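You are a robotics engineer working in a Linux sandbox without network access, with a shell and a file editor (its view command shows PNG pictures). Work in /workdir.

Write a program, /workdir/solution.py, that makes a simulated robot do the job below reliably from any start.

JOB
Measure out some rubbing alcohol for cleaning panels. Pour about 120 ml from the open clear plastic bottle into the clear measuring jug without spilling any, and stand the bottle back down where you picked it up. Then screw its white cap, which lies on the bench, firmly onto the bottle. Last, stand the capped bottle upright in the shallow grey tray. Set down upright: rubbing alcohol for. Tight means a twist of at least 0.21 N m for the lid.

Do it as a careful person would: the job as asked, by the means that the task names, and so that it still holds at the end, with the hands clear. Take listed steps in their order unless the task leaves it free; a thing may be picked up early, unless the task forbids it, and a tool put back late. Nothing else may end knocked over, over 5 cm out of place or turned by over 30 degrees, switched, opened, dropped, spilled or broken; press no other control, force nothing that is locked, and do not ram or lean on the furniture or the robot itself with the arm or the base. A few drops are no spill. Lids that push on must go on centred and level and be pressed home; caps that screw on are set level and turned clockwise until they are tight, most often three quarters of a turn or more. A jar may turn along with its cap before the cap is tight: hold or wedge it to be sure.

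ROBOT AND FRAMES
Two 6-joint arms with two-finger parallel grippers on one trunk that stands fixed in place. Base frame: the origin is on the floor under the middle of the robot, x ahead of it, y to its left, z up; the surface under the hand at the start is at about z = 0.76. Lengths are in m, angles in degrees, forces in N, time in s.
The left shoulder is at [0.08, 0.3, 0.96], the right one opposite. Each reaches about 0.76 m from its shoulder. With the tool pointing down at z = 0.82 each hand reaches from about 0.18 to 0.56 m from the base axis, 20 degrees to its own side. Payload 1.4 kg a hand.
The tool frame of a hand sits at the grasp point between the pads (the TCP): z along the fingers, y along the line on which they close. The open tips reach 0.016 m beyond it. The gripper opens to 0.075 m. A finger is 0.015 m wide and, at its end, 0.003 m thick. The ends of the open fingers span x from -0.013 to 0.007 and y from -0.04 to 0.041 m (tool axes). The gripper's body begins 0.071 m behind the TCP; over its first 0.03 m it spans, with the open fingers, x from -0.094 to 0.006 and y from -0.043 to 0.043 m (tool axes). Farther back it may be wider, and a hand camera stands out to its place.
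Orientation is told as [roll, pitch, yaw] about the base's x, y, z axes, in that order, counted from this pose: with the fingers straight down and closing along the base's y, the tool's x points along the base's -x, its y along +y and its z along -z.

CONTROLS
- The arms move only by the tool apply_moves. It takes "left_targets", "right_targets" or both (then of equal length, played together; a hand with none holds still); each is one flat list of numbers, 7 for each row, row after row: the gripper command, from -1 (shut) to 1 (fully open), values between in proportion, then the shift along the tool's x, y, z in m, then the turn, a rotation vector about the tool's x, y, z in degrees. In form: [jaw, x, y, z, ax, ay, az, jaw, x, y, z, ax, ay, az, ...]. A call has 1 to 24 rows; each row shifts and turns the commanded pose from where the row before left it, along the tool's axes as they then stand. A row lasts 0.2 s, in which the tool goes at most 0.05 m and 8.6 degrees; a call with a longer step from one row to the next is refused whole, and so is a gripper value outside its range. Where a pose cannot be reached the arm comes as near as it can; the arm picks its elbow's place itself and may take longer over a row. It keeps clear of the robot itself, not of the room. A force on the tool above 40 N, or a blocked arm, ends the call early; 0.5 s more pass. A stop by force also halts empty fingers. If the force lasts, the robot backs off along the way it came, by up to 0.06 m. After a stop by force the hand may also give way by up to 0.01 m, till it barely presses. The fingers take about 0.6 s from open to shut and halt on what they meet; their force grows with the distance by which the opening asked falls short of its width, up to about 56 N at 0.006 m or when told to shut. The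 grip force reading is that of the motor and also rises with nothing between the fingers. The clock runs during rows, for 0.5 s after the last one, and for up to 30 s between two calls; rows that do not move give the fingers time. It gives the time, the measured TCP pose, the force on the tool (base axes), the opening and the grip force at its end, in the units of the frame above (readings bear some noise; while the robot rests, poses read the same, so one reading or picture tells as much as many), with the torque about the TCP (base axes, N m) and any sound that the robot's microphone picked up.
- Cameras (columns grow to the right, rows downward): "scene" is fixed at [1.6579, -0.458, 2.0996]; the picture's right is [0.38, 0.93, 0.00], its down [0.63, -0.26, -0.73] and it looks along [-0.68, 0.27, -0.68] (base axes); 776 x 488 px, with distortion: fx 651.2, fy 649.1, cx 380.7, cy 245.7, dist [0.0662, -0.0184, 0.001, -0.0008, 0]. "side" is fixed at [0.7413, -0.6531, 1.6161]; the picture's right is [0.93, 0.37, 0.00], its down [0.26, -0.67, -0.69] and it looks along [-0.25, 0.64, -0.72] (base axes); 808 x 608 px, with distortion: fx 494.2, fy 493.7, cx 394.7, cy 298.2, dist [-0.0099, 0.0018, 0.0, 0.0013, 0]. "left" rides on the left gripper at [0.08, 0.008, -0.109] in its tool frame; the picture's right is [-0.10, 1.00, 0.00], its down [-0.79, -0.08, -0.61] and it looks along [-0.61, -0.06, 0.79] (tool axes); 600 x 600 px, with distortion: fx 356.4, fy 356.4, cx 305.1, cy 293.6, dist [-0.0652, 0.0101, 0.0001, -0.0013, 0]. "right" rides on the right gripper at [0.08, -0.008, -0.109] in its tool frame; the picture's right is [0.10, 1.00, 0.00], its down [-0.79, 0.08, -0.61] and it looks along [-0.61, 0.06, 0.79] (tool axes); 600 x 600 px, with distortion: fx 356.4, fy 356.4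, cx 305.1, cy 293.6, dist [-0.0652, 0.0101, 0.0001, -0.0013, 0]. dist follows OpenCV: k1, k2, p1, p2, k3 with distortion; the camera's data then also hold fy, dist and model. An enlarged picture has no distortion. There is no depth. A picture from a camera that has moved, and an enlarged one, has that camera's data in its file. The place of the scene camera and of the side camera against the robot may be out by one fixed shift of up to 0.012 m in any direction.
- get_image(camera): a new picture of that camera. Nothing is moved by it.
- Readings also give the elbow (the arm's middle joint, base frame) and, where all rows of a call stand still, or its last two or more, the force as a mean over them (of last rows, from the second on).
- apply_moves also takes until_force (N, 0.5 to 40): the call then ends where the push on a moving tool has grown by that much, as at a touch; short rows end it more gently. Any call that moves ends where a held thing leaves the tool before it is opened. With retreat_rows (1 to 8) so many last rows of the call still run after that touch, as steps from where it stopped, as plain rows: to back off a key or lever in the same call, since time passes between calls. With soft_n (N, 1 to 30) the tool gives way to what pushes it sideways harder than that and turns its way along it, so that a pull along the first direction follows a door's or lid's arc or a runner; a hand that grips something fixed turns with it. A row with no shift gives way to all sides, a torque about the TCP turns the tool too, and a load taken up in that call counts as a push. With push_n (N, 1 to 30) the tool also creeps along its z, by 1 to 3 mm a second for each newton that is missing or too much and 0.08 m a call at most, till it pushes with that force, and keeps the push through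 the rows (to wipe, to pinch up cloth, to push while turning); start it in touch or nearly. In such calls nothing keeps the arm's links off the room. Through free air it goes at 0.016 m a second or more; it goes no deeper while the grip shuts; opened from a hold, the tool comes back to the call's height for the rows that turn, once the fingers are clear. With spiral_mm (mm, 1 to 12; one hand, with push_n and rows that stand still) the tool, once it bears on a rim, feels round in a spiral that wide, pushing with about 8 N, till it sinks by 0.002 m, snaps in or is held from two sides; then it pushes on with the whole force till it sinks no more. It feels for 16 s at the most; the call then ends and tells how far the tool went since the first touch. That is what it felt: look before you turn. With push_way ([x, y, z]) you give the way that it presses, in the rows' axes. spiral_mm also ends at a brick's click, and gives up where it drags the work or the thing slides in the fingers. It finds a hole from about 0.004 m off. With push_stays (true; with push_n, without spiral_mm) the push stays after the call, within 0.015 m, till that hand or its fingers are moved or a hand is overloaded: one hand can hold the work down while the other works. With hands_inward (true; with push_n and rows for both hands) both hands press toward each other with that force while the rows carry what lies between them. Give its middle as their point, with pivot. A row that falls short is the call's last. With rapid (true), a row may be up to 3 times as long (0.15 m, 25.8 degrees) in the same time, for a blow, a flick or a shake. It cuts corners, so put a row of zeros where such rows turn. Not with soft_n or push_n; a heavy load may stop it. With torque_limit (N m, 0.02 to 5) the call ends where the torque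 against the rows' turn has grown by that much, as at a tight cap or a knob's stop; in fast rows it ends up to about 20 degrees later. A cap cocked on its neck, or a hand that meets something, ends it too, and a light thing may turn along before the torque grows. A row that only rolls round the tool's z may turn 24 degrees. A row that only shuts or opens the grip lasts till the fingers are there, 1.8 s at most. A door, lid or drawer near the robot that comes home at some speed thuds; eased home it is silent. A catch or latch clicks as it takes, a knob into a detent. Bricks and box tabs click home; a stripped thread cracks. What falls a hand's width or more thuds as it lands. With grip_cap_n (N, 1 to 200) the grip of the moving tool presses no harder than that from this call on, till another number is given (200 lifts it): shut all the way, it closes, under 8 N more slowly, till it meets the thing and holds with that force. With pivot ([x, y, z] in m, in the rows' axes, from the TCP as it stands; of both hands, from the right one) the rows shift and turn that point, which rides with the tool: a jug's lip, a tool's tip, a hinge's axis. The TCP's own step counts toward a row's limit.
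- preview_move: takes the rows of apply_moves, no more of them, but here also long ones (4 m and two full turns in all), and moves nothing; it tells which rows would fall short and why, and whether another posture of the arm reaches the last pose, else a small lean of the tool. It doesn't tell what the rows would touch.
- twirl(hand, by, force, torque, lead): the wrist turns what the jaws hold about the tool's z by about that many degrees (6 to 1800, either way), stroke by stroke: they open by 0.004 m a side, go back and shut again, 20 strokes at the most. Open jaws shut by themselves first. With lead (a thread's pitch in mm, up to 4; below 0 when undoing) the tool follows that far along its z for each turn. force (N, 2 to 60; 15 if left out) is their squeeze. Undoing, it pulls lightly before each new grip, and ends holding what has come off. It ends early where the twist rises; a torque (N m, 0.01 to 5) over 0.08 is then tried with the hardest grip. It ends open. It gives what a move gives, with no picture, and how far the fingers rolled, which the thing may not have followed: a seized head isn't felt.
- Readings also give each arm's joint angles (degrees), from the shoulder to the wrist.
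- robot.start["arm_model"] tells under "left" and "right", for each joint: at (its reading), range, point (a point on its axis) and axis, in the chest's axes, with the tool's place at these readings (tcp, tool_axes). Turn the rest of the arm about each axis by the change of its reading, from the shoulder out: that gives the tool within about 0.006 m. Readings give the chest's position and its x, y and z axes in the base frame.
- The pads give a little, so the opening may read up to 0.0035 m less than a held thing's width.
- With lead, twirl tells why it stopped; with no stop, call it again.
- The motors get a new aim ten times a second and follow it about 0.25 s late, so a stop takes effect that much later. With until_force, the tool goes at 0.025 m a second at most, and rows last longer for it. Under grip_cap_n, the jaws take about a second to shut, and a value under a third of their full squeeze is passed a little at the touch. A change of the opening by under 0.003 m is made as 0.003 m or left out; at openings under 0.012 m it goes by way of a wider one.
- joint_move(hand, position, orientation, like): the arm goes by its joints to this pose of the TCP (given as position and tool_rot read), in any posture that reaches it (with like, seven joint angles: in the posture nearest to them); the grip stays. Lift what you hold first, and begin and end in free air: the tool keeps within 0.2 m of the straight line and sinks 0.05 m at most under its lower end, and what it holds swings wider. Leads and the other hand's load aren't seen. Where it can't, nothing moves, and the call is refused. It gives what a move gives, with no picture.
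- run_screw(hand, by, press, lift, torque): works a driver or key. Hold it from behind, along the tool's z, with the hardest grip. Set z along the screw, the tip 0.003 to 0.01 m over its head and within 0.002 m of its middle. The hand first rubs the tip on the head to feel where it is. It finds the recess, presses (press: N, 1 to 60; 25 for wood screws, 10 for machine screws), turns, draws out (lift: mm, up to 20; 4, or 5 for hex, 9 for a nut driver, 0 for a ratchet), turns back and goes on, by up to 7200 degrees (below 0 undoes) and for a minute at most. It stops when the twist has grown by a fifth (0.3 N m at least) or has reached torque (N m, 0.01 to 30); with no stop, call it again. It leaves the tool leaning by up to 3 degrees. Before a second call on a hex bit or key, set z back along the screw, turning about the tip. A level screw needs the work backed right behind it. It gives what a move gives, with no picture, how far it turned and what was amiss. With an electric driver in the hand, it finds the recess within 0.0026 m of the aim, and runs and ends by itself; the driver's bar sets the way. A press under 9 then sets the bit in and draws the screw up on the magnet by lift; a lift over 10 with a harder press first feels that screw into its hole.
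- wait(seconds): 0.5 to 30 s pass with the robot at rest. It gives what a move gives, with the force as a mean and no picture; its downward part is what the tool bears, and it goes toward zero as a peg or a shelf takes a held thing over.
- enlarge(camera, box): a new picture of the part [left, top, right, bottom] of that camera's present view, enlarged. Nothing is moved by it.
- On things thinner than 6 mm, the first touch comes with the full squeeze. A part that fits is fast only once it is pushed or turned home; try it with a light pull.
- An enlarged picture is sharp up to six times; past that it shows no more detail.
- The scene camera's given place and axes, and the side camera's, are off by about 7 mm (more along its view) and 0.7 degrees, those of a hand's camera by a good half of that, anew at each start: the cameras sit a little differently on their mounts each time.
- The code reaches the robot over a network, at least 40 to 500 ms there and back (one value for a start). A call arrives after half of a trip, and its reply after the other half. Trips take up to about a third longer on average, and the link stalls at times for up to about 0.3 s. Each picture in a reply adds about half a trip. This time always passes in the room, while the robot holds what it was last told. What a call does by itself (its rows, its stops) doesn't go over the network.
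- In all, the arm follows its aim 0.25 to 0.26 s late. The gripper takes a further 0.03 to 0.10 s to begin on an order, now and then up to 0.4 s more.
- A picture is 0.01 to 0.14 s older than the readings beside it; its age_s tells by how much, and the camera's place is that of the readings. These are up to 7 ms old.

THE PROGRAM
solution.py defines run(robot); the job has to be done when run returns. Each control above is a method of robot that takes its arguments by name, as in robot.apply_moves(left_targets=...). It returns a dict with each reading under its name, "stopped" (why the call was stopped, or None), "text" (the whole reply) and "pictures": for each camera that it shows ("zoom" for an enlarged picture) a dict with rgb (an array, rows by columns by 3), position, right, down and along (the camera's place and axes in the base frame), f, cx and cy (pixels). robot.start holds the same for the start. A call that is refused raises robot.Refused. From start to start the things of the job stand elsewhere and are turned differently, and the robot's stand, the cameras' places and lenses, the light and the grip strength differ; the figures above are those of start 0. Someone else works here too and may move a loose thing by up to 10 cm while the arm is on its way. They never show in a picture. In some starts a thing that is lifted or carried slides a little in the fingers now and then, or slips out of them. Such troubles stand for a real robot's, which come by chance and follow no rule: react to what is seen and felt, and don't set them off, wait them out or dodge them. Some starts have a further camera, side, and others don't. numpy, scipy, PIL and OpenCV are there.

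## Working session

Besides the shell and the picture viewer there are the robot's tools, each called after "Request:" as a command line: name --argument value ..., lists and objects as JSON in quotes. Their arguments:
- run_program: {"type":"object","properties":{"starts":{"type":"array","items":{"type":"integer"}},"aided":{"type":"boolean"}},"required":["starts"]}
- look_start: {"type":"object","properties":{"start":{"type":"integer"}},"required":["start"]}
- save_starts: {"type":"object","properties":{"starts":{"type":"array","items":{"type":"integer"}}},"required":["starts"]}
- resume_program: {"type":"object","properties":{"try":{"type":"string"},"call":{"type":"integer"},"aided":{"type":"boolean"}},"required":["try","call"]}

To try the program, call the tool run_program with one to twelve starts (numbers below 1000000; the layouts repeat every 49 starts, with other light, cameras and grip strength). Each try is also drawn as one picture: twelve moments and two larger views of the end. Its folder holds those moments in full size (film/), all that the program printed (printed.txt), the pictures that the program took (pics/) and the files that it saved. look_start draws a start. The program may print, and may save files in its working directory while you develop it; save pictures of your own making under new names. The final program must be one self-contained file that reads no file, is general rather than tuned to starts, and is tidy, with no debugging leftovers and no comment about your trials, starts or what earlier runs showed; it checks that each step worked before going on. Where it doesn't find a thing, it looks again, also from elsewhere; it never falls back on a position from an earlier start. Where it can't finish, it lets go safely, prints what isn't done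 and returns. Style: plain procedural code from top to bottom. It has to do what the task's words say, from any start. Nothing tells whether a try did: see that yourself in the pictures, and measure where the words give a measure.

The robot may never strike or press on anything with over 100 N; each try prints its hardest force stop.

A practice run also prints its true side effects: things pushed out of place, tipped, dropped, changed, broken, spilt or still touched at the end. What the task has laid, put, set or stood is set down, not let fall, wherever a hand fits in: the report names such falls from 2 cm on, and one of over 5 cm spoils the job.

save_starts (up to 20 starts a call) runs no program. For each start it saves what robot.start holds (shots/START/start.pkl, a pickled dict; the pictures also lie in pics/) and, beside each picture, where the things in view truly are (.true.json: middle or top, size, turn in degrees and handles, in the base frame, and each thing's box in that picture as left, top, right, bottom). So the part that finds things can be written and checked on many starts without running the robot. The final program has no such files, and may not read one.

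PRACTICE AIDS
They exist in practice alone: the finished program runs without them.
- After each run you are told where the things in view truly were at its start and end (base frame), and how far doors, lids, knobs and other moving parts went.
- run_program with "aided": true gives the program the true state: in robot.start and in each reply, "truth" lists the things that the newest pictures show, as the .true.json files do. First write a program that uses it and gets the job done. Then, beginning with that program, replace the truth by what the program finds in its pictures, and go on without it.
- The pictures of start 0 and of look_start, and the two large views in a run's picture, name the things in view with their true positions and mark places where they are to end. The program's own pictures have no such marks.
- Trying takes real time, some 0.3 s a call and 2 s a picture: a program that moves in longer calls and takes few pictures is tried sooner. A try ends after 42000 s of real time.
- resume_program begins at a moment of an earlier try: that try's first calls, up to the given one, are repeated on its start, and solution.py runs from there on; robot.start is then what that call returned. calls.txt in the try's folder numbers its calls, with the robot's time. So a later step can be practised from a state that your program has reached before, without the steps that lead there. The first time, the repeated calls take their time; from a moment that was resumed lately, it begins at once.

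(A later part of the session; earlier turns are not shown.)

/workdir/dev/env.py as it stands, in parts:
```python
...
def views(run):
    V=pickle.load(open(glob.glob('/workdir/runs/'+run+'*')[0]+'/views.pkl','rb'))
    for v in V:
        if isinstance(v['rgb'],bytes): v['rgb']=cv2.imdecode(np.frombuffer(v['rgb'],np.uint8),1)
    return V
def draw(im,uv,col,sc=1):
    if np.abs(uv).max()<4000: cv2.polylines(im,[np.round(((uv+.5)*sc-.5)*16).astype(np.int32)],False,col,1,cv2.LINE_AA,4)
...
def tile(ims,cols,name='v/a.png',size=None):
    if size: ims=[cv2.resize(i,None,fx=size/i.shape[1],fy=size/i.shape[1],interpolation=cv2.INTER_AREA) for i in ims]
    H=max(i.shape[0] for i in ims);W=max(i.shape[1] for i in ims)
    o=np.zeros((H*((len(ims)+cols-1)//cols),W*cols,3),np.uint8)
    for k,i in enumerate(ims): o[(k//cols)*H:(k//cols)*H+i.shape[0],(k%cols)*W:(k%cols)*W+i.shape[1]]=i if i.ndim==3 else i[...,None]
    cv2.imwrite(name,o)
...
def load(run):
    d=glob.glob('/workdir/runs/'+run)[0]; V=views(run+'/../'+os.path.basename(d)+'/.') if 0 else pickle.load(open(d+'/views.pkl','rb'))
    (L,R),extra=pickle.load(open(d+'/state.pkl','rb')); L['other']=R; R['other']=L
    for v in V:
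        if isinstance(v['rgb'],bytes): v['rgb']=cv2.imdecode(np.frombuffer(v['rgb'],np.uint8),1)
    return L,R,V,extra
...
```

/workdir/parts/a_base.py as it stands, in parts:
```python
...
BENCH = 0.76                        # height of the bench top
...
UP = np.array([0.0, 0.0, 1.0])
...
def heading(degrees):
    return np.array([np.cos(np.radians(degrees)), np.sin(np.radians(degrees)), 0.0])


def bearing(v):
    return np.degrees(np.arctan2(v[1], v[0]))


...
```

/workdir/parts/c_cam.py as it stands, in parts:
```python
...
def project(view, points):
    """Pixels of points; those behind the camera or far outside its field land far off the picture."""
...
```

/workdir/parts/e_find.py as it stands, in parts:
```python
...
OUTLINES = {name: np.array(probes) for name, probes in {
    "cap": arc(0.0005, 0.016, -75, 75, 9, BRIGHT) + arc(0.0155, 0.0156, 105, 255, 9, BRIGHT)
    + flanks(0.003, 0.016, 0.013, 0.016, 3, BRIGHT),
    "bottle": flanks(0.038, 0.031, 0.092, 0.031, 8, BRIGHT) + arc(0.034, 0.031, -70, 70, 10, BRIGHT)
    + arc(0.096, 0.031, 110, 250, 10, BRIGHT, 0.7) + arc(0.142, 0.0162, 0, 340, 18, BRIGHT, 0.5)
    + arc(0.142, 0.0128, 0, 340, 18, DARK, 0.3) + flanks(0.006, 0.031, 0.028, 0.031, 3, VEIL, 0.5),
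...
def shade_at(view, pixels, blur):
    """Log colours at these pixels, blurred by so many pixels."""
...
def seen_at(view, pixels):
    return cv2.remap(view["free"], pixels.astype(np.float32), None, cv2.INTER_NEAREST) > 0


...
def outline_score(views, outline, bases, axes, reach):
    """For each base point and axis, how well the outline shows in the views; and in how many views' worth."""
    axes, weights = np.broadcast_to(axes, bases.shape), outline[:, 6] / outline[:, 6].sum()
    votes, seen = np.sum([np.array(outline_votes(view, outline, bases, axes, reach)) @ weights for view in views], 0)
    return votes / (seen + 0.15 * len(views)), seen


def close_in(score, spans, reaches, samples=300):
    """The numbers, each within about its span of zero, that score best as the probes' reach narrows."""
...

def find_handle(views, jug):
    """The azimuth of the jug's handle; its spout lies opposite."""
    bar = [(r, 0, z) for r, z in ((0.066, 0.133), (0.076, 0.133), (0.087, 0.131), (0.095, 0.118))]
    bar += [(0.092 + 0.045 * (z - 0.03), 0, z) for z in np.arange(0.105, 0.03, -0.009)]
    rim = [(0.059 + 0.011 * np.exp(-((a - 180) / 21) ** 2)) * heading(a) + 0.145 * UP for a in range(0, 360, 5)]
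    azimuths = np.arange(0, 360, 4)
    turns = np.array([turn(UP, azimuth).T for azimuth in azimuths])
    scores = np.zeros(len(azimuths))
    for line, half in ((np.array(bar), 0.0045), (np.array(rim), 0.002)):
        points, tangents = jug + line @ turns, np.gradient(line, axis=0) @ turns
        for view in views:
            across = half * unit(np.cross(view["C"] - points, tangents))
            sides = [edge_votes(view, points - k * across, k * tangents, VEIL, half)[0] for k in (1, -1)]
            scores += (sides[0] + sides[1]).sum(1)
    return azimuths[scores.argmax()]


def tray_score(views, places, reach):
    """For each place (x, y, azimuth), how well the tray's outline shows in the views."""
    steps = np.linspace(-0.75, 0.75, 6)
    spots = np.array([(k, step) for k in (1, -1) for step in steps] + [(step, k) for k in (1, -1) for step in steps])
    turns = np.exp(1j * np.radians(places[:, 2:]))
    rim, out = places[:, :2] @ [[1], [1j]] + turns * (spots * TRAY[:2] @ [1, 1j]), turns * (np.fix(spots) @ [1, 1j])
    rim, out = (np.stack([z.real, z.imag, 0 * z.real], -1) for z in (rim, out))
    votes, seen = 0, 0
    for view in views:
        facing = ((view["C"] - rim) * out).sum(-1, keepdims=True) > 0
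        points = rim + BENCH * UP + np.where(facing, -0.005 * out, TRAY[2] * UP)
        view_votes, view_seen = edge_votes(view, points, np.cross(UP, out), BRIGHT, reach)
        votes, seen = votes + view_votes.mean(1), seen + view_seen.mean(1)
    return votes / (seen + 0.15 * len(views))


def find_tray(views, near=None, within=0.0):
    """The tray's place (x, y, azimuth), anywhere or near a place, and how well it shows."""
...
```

View /workdir/v/a.png

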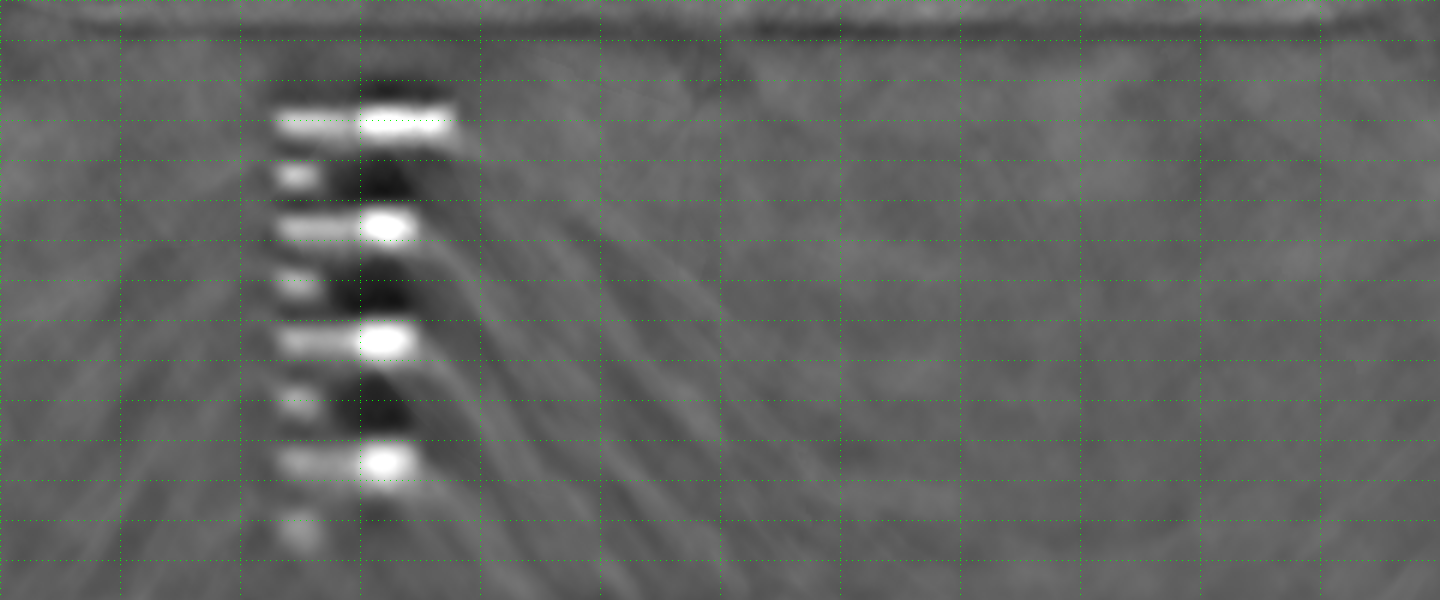

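```bash
cd /workdir && python3 - <<'EOF'
s=open('parts/e_find.py').read()
a=s.index('def find_handle'); b=s.index('def tray_score')
s=s[:a]+'''def find_handle(views, jug):
    """The azimuth of the jug's handle, told by the red numbers of the scale, which lie 84 degrees before it."""
    azimuths = np.arange(0, 360, 3)
    heights = np.array([0.0345, 0.05, 0.065, 0.079, 0.0935, 0.1065, 0.1195])
    outward = np.array([heading(azimuth - 84) for azimuth in azimuths])
    points = jug + outward[:, None] * (0.0495 + 0.0735 * heights)[:, None] + heights[:, None] * UP
    scores = np.zeros(len(azimuths))
    for view in views:
        pixels = project(view, points)
        redness, seen = shade_at(view, pixels, 0.9) @ [1, -1, 0], seen_at(view, pixels)
        ripple = np.tanh(np.diff(redness) * [-1, 1, -1, 1, -1, 1] / 0.05)
        scores += (ripple * seen[:, 1:] * seen[:, :-1]).sum(1)
    return azimuths[sum(np.roll(scores, k) for k in (-2, -1, 0, 1, 2)).argmax()]


'''+s[b:]
open('parts/e_find.py','w').write(s)
EOF
cat > dev/t_h.py <<'EOF'
exec(open('/workdir/dev/env.py').read())
for s,W,j,y in pickle.load(open('v/jugs.pkl','rb')):
    f=lambda W:int((find_handle(W,j)-y+180)%360-180)
    print(s,f(W),[f([v]) for v in W if outline_score([v],OUTLINES['jug'],j[None],UP,.002)[1][0]>.8])
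EOF
python3 dev/t_h.py; python3 dev/vw.py 012 5 390 pre0 pre in held cpre cin cheld cheldz over overz holder onz
```

```text
1 3 [-9, 6, 0, 3]
4 -3 [-3, -3, -6, -3, -9, 3]
10 -3 [21, -3, 0]
11 -1 [-1, -175, 2, -1, 2]
19 -2 [1, 4, -5]
22 -1 [2, -1, -1]
31 -3 [0, -3]
35 -3 [3, 0, 3, 6, -6, -3, -3]
40 0 [-3, -3, 6]
46 -8 [1, -8, 1, -2]
56 -5 [-11, 1, 103, -5]
57 -3 [-147, -72, 6, 3]
```

View /workdir/v/a.png

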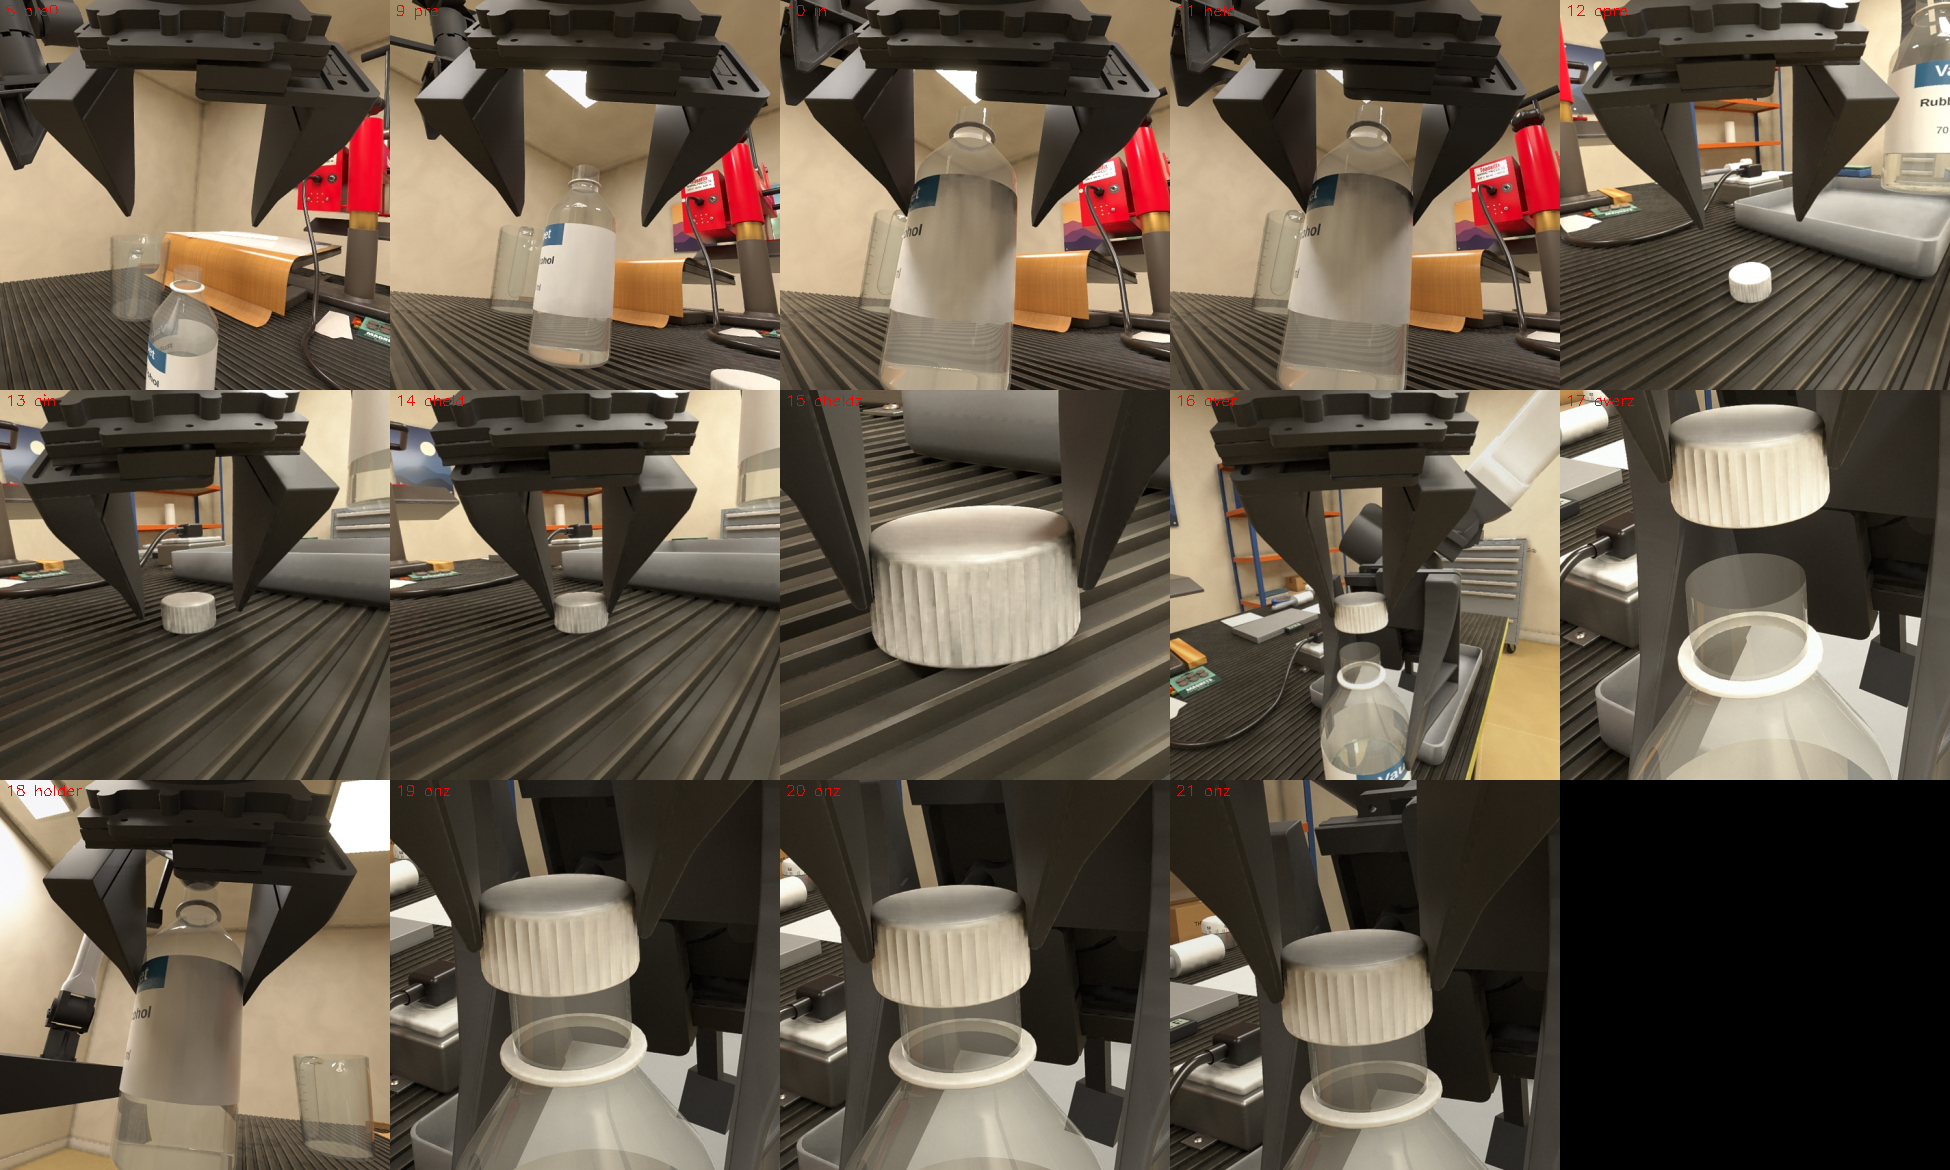

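```bash
cd /workdir
cat > dev/t_band.py <<'EOF'
exec(open('/workdir/dev/env.py').read())
ims=[]
for run in ('009_start0','010_start0'):
    V=views(run); print([(i,v['tag']) for i,v in enumerate(V)][-30:])
    J=[v for v in V if v['tag']=='jug']
    for v in J: v['free']=np.full(v['rgb'].shape[:2],255,np.uint8)
    j=np.array([.5784,.3369,BENCH])
    x,sc=close_in(lambda x,r:outline_score([J[0]],OUTLINES['jug'],j+x,UP,r)[0],[.015,.015,.002],[.006,.004,.003,.002,.001,.001]); j=j+x; print(x,sc)
    for v in J:
        a0=bearing(v['C']-j); z,a=np.mgrid[.032:-.004:181j,-65:65:260j]; r=.0495+.0735*z
        P=j+np.stack([r*np.cos(np.radians(a+a0)),r*np.sin(np.radians(a+a0)),z],-1)
        S=shade_at(v,project(v,P),1.0).mean(-1); im=cv2.cvtColor(np.clip((S-3.9)*200,0,255).astype(np.uint8),cv2.COLOR_GRAY2BGR)
        pr=S.mean(1); draw(im,np.c_[(pr-3.9)*200,np.arange(181)],(0,0,255)); im[140,::4]=(0,255,0); ims.append(cv2.resize(im,None,fx=1.5,fy=1.5))
tile(ims,5)
EOF
python3 dev/t_band.py
```

```text
[(4, 'cal'), (5, 'cal'), (6, 'cal'), (7, 'cal'), (8, 'pre0'), (9, 'pre'), (10, 'in'), (11, 'held'), (12, 'watch'), (13, 'jug'), (14, 'jug'), (15, 'jug'), (16, 'jug'), (17, 'jug'), (18, 'flow'), (19, 'jug'), (20, 'pour'), (21, 'watch'), (22, 'jug'), (23, 'jug'), (24, 'jug'), (25, 'jug'), (26, 'after'), (27, 'b'), (28, 'jw'), (29, 'jz'), (30, 'jw'), (31, 'jz'), (32, 'jw'), (33, 'jz')]
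[-0.0008  0.0028  0.0001] 0.32788451919930267
[(0, 'watch'), (1, 'lip'), (2, 'lip'), (3, 'jug'), (4, 'lip'), (5, 'lip'), (6, 'jug'), (7, 'lip'), (8, 'jug'), (9, 'lip'), (10, 'watch'), (11, 'jug'), (12, 'held'), (13, 'bottle')]
[ 0.0045  0.0165 -0.0004] 0.2167805153910666
```

View /workdir/v/a.png

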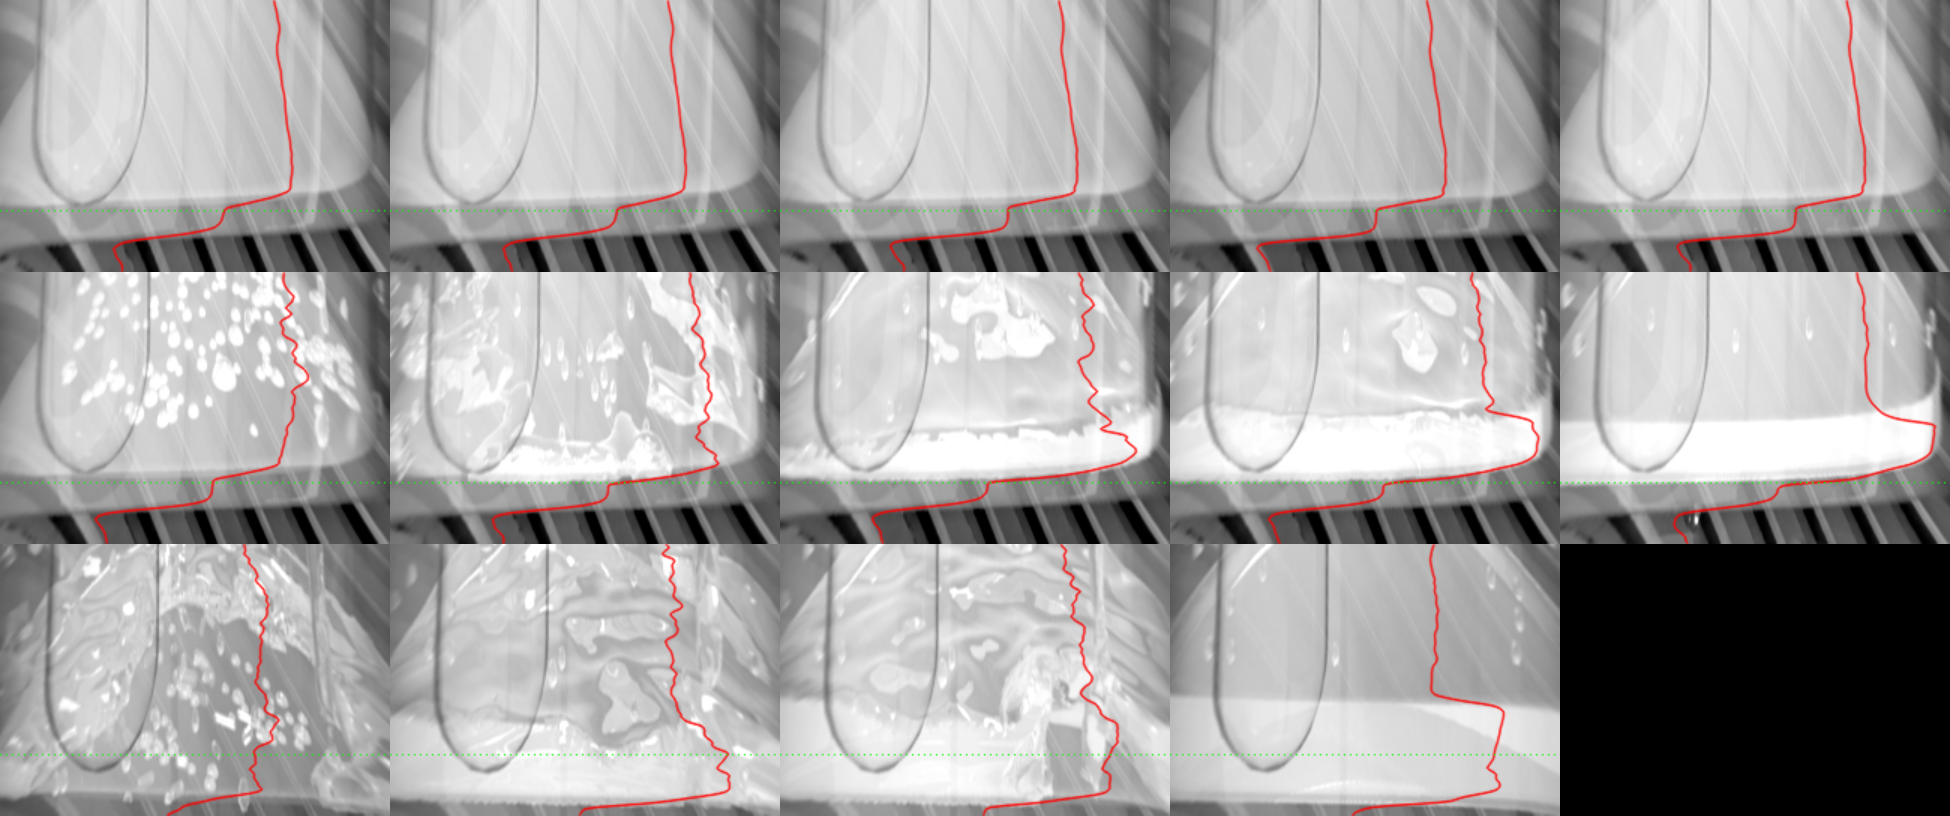

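```bash
cd /workdir && ls parts dev runs && wc -l parts/*.py dev/*.py
```

```text
dev:
build.sh
cal_005_start0.pkl
cal_005_start3.pkl
cam.py
env.py
kin.py
mat.py
mont.py
montage.py
ov.py
reach.py
recal.py
rect.py
t_band.py
t_bot.py
t_cal.py
t_cal2.py
t_cal3.py
t_cal4.py
t_cal5.py
t_cal6.py
t_cal7.py
t_cal8.py
t_find.py
t_find2.py
t_find3.py
t_fing.py
t_fing2.py
t_fk.py
t_fk2.py
t_fr.py
t_geo.py
t_h.py
t_jug.py
t_jug2.py
t_jug3.py
t_jug4.py
t_jug5.py
t_jug6.py
t_lev.py
t_lev2.py
t_lev3.py
t_mat.py
t_pour.py
t_sv.py
t_two.py
t_two2.py
t_v.py
t_vert.py
tools_dump.py
vw.py
x1.py
x2.py
x3.py
x4.py
x5.py
x6.py
x7.py
x8.py
x9.py
x_common.py

parts:
a_base.py
b_move.py
c_cam.py
d_room.py
e_find.py

runs:
004_start0
005_start0
005_start3
006_start0
007_start0
008_start2
009_start0
010_start0
011_start7
012_start0
013_start1
013_start10
013_start11
013_start19
013_start22
013_start31
013_start35
013_start4
013_start40
013_start46
013_start56
013_start57
014_start1
014_start11
014_start35
014_start40
   197 parts/a_base.py
    78 parts/b_move.py
   143 parts/c_cam.py
    38 parts/d_room.py
   179 parts/e_find.py
    20 dev/cam.py
    45 dev/env.py
    49 dev/kin.py
    54 dev/mat.py
    18 dev/mont.py
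    14 dev/montage.py
    10 dev/ov.py
    17 dev/reach.py
    18 dev/recal.py
    17 dev/rect.py
    14 dev/t_band.py
    15 dev/t_bot.py
    19 dev/t_cal.py
    18 dev/t_cal2.py
    13 dev/t_cal3.py
    28 dev/t_cal4.py
    19 dev/t_cal5.py
    18 dev/t_cal6.py
    18 dev/t_cal7.py
    17 dev/t_cal8.py
    15 dev/t_find.py
     9 dev/t_find2.py
    14 dev/t_find3.py
    15 dev/t_fing.py
    35 dev/t_fing2.py
    40 dev/t_fk.py
    30 dev/t_fk2.py
     9 dev/t_fr.py
    13 dev/t_geo.py
     4 dev/t_h.py
    11 dev/t_jug.py
    19 dev/t_jug2.py
    30 dev/t_jug3.py
    16 dev/t_jug4.py
    32 dev/t_jug5.py
    17 dev/t_jug6.py
     9 dev/t_lev.py
    23 dev/t_lev2.py
    10 dev/t_lev3.py
    22 dev/t_mat.py
    37 dev/t_pour.py
    11 dev/t_sv.py
    33 dev/t_two.py
    16 dev/t_two2.py
     5 dev/t_v.py
    36 dev/t_vert.py
    15 dev/tools_dump.py
    21 dev/vw.py
    35 dev/x1.py
    28 dev/x2.py
    39 dev/x3.py
    15 dev/x4.py
    34 dev/x5.py
    33 dev/x6.py
    41 dev/x7.py
    22 dev/x8.py
    30 dev/x9.py
    64 dev/x_common.py
  1964 total
```

```bash
cd /workdir && cat parts/a_base.py parts/b_move.py
```

```text
"""Pour 120 ml from the bottle into the jug, stand the bottle back, cap it, stand it in the tray."""
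import cv2
import numpy as np
from scipy.optimize import least_squares, minimize
from scipy.spatial.transform import Rotation

# Lengths are in m, angles in degrees, volumes in ml.
BENCH = 0.76                        # height of the bench top
RIB = 0.0142                        # pitch of the mat's ribs, which run along y
UP = np.array([0.0, 0.0, 1.0])
TOOL_DOWN = np.diag([-1.0, 1.0, -1.0])
JOINTS = [0, 1, 3, 4, 5, 6]         # the six real joints among the seven that are read
JAW = 0.075                         # widest opening
TRAY = np.array([0.15, 0.12, 0.035])  # half length, half width, height


class Unfinished(Exception):
    """A step could not be done."""


# ---------------------------------------------------------------- geometry

def unit(v):
    v = np.asarray(v, float)
    return v / np.linalg.norm(v, axis=-1, keepdims=True)


def spin(vector):
    """Rotation matrix of a rotation vector in radians."""
    return cv2.Rodrigues(np.asarray(vector, float))[0]


def spin_of(R):
    """Rotation vector, in radians, of a rotation matrix."""
    return Rotation.from_matrix(R).as_rotvec()


def turn(axis, degrees):
    return spin(unit(axis) * np.radians(degrees))


def angle_between(a, b):
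    return np.degrees(np.arccos(np.clip(unit(a) @ unit(b), -1, 1)))


def swing(a, b):
    """The least rotation that takes direction a to direction b."""
    axis = np.cross(unit(a), unit(b))
    return turn(axis, angle_between(a, b)) if np.linalg.norm(axis) > 1e-9 else np.eye(3)


def heading(degrees):
    return np.array([np.cos(np.radians(degrees)), np.sin(np.radians(degrees)), 0.0])


def bearing(v):
    return np.degrees(np.arctan2(v[1], v[0]))


def aim(azimuth, pitch, roll=0.0):
    """Tool axes with the fingers toward an azimuth, so many degrees below the level."""
    return turn(UP, azimuth) @ turn([0, 1, 0], pitch - 90) @ TOOL_DOWN @ turn(UP, roll)


def blend(a, b, step=0.02, step_angle=5.0):
    """Poses on the straight way from pose a (left out) to pose b."""
    w = spin_of(b[1] @ a[1].T)
    n = max(1, int(np.ceil(max(np.linalg.norm(b[0] - a[0]) / step, np.degrees(np.linalg.norm(w)) / step_angle))))
    return [(a[0] + (b[0] - a[0]) * k / n, spin(w * k / n) @ a[1]) for k in range(1, n + 1)]


# ---------------------------------------------------------------- arm model
# The readings come from the motors, so each arm gets a model of its errors that is fitted to
# pictures of the mat. All poses below are true poses unless they are called "read".

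# Likely values and spreads of: joint offsets, sag per N m, tilt of the arm's foot, error of the TCP
# at the start, and turn of the camera on its mount.
LIKELY_ERRORS = np.r_[[0, 0, 0.7, 0, 0, 0], [0.05, 0.03, 0.25, 0.6], np.radians([0, -1.3, 0]), [0] * 6]
ERROR_SPREADS = np.r_[[0.4, 0.5, 0.6, 3.0, 2.0, 4.0], [0.02, 0.04, 0.12, 0.3], np.radians([0.15, 0.35, 0.1]),
                      [0.002] * 3, np.radians([0.3] * 3)]
LINK_WEIGHTS = np.array([12.0, 9.0, 4.0, 3.5, 6.0])


def read_pose(reply, hand):
    R = Rotation.from_euler("xyz", reply[hand + "_tool_rot"], degrees=True).as_matrix() @ TOOL_DOWN
    return np.array(reply[hand + "_position"]), R


def camera_axes(picture):
    return Rotation.from_matrix(np.c_[picture["right"], picture["down"], picture["along"]]).as_matrix()


def make_arm(robot, hand):
    model, chest = robot.start["arm_model"][hand], np.array(robot.start["chest position"])
    axes = unit(np.array(model["axis"])[JOINTS])
    arm = {"robot": robot, "hand": hand, "side": 1 if hand == "left" else -1, "jaw": 1.0,
           "home": np.array(model["at"])[JOINTS], "range": np.array(model["range"])[JOINTS],
           "points": np.array(model["point"])[JOINTS] + chest, "axes": axes,
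           "tcp": np.array(model["tcp"]) + chest,
           "tool": Rotation.from_matrix(np.array(model["tool_axes"]).T).as_matrix(),
           "levelled": [], "mount_shift": np.zeros(3), "load": np.zeros((0, 4)), "reply": robot.start}
    p, R = read_pose(robot.start, hand)
    picture = robot.start["pictures"][hand]
    arm["mount_read"] = (R.T @ (picture["position"] - p), R.T @ camera_axes(picture))
    arm["lens"] = {key: picture[key] for key in ("f", "fy", "cx", "cy", "dist")}
    arm["width"] = len(picture["rgb"])
    set_errors(arm, np.zeros(len(ERROR_SPREADS)))
    return arm


def chain(arm, q):
    """The TCP's pose, and the joints' points and axes, of a faultless arm."""
    R, t, points, axes = np.eye(3), np.zeros(3), [], []
    for point, axis, angle in zip(arm["points"], arm["axes"], np.radians(q - arm["home"])):
        points.append(R @ point + t)
        axes.append(R @ axis)
        R = R @ spin(axis * angle)
        t = points[-1] - R @ point
    return R @ arm["tcp"] + t, R @ arm["tool"], np.array(points), np.array(axes)


def sag_torques(arm, q):
    """Torque of the links' weight on joints 2 to 5."""
    p, R, points, axes = chain(arm, q)
    middles = np.vstack([(points[1:4] + points[2:5]) / 2, points[5], p + R @ [-0.044, 0, -0.09]])
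    levers = np.array([LINK_WEIGHTS[i - 1:] @ (middles[i - 1:] - points[i]) for i in range(1, 5)])
    return levers[:, 0] * axes[1:5, 1] - levers[:, 1] * axes[1:5, 0]


def joint_errors(arm, q):
    return arm["offsets"] + np.r_[0, arm["sag"] * sag_torques(arm, q), 0]


def set_errors(arm, x):
    e = LIKELY_ERRORS + x * ERROR_SPREADS
    arm.update(errors=x, offsets=e[:6], sag=e[6:10], foot=spin(e[10:13]))
    arm["shift"] = arm["tcp"] + e[13:16] - arm["foot"] @ chain(arm, arm["home"] + joint_errors(arm, arm["home"]))[0]
    arm["mount"] = (spin(e[16:19]) @ (arm["mount_read"][0] + arm["mount_shift"]), spin(e[16:19]) @ arm["mount_read"][1])


def true_pose(arm, q):
    p, R = chain(arm, q + joint_errors(arm, q))[:2]
    return arm["foot"] @ p + arm["shift"], arm["foot"] @ R


def solve_chain(arm, p, R, q, offsets):
    """Joint readings that, with these offsets, bring the chain to a pose; and by how much they miss."""
    for _ in range(30):
        at, axes_now, points, axes = chain(arm, q + offsets)
        miss = np.r_[p - at, 0.2 * cv2.Rodrigues(R @ axes_now.T)[0][:, 0]]
        if miss @ miss < 1e-9:
            break
        J = np.r_[np.cross(axes, at - points).T, 0.2 * axes.T]
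        dq = np.degrees(J.T @ np.linalg.solve(J @ J.T + 2e-5 * np.eye(6), miss))
        moved = np.clip(q + dq * min(1, 30 / np.abs(dq).max()), arm["range"][:, 0], arm["range"][:, 1])
        if np.abs(moved - q).max() < 0.002:
            break
        q = moved
    return q, np.linalg.norm(miss)


def joints_for(arm, pose, q=None, spare=2.0):
    """Joint readings for a true pose, or None if it is out of reach."""
    q = arm["home"] if q is None else q
    p, R = arm["foot"].T @ (pose[0] - arm["shift"]), arm["foot"].T @ pose[1]
    for _ in range(2):
        q, miss = solve_chain(arm, p, R, q, joint_errors(arm, q))
        if miss > 0.004:
            return None
    room = min((q - arm["range"][:, 0]).min(), (arm["range"][:, 1] - q).min())
    return q if miss < 0.0003 and room >= spare and q[2] > 22 else None


def joints_now(arm):
    q = np.array(arm["reply"][arm["hand"] + "_joint angles"])[JOINTS]
    return solve_chain(arm, *read_pose(arm["reply"], arm["hand"]), q, 0)[0]


def pose_now(arm):
    return true_pose(arm, joints_now(arm))


def camera_at(arm, pose):
    return pose[0] + pose[1] @ arm["mount"][0], pose[1] @ arm["mount"][1]


def calibrate(arm):
    """Fit the arm's errors to all of its pictures that were levelled on the mat."""
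    def misfit(x):
        set_errors(arm, x)
        rows = [x]
        for q, height, axes, weights in arm["levelled"]:
            C, A = camera_at(arm, true_pose(arm, q))
            r = weights @ np.r_[spin_of(axes @ A.T), height - C[2]]
            rows.append(r / (1 + r @ r / 9) ** 0.25)
        return np.concatenate(rows)
    set_errors(arm, least_squares(misfit, arm["errors"], max_nfev=12, ftol=1e-3).x)


# ---------------------------------------------------------------- moving

def take_reply(arm, reply):
    for each in (arm, arm["other"]):
        each["reply"] = reply
    return reply


def play(arm, postures, **options):
    """Send the arm through postures, one row each. Returns why it was stopped, or None."""
    p, R = read_pose(arm["reply"], arm["hand"])
    rows = []
    for q in postures:
        p_next, R_next = chain(arm, q)[:2]
        rows.append([arm["jaw"], *(R.T @ (p_next - p)), *np.degrees(spin_of(R.T @ R_next))])
        p, R = p_next, R_next
    return send(arm, rows, **options)


def send(arm, rows, **options):
    for first in range(0, len(rows), 24):
        targets = {arm["hand"] + "_targets": [float(v) for row in rows[first:first + 24] for v in row]}
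        stopped = take_reply(arm, arm["robot"].apply_moves(**targets, **options))["stopped"]
        if stopped:
            return stopped
    return None


def postures_along(arm, poses, q, spare=0.5):
    postures = []
    for pose in poses:
        q = joints_for(arm, pose, q, spare)
        if q is None:
            return None
        postures.append(q)
    return postures


def move(arm, pose, step=0.02, step_angle=5.0, **options):
    """Move the tool on a straight line."""
    postures = postures_along(arm, blend(pose_now(arm), pose, step, step_angle), joints_now(arm))
    if postures is None:
        raise Unfinished(f"the {arm['hand']} hand cannot reach where it has to go")
    return play(arm, postures, **options)


def settle(arm, pose, within=0.0015, tries=3):
    """Take out what the joints' friction and sag have left of the way to a pose."""
    for _ in range(tries):
        p, R = pose_now(arm)
        if np.linalg.norm(p - pose[0]) < within and np.linalg.norm(spin_of(R @ pose[1].T)) < 0.015:
            break
        move(arm, pose)


def joint_line(arm, q_from, q_to, step=0.03, step_angle=7.0):
    """Postures on the straight way in joint space, close enough together to be rows."""
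    coarse = [chain(arm, q_from + (q_to - q_from) * k / 6)[:2] for k in range(7)]
    n = 6 * max(max(np.linalg.norm(b[0] - a[0]) / step, np.degrees(np.linalg.norm(spin_of(b[1] @ a[1].T))) / step_angle)
                for a, b in zip(coarse, coarse[1:]))
    n = max(1, int(np.ceil(n)))
    return [q_from + (q_to - q_from) * k / n for k in range(1, n + 1)]


def set_jaw(arm, opening, **options):
    arm["jaw"] = float(np.clip(2 * opening / JAW - 1, -1, 1))
    send(arm, [[arm["jaw"], 0, 0, 0, 0, 0, 0]] * 4, **options)
    return gap(arm)


def gap(arm):
    return arm["reply"][arm["hand"] + "_finger_gap"]


def wait(arm, seconds):
    take_reply(arm, arm["robot"].wait(seconds=seconds))
```

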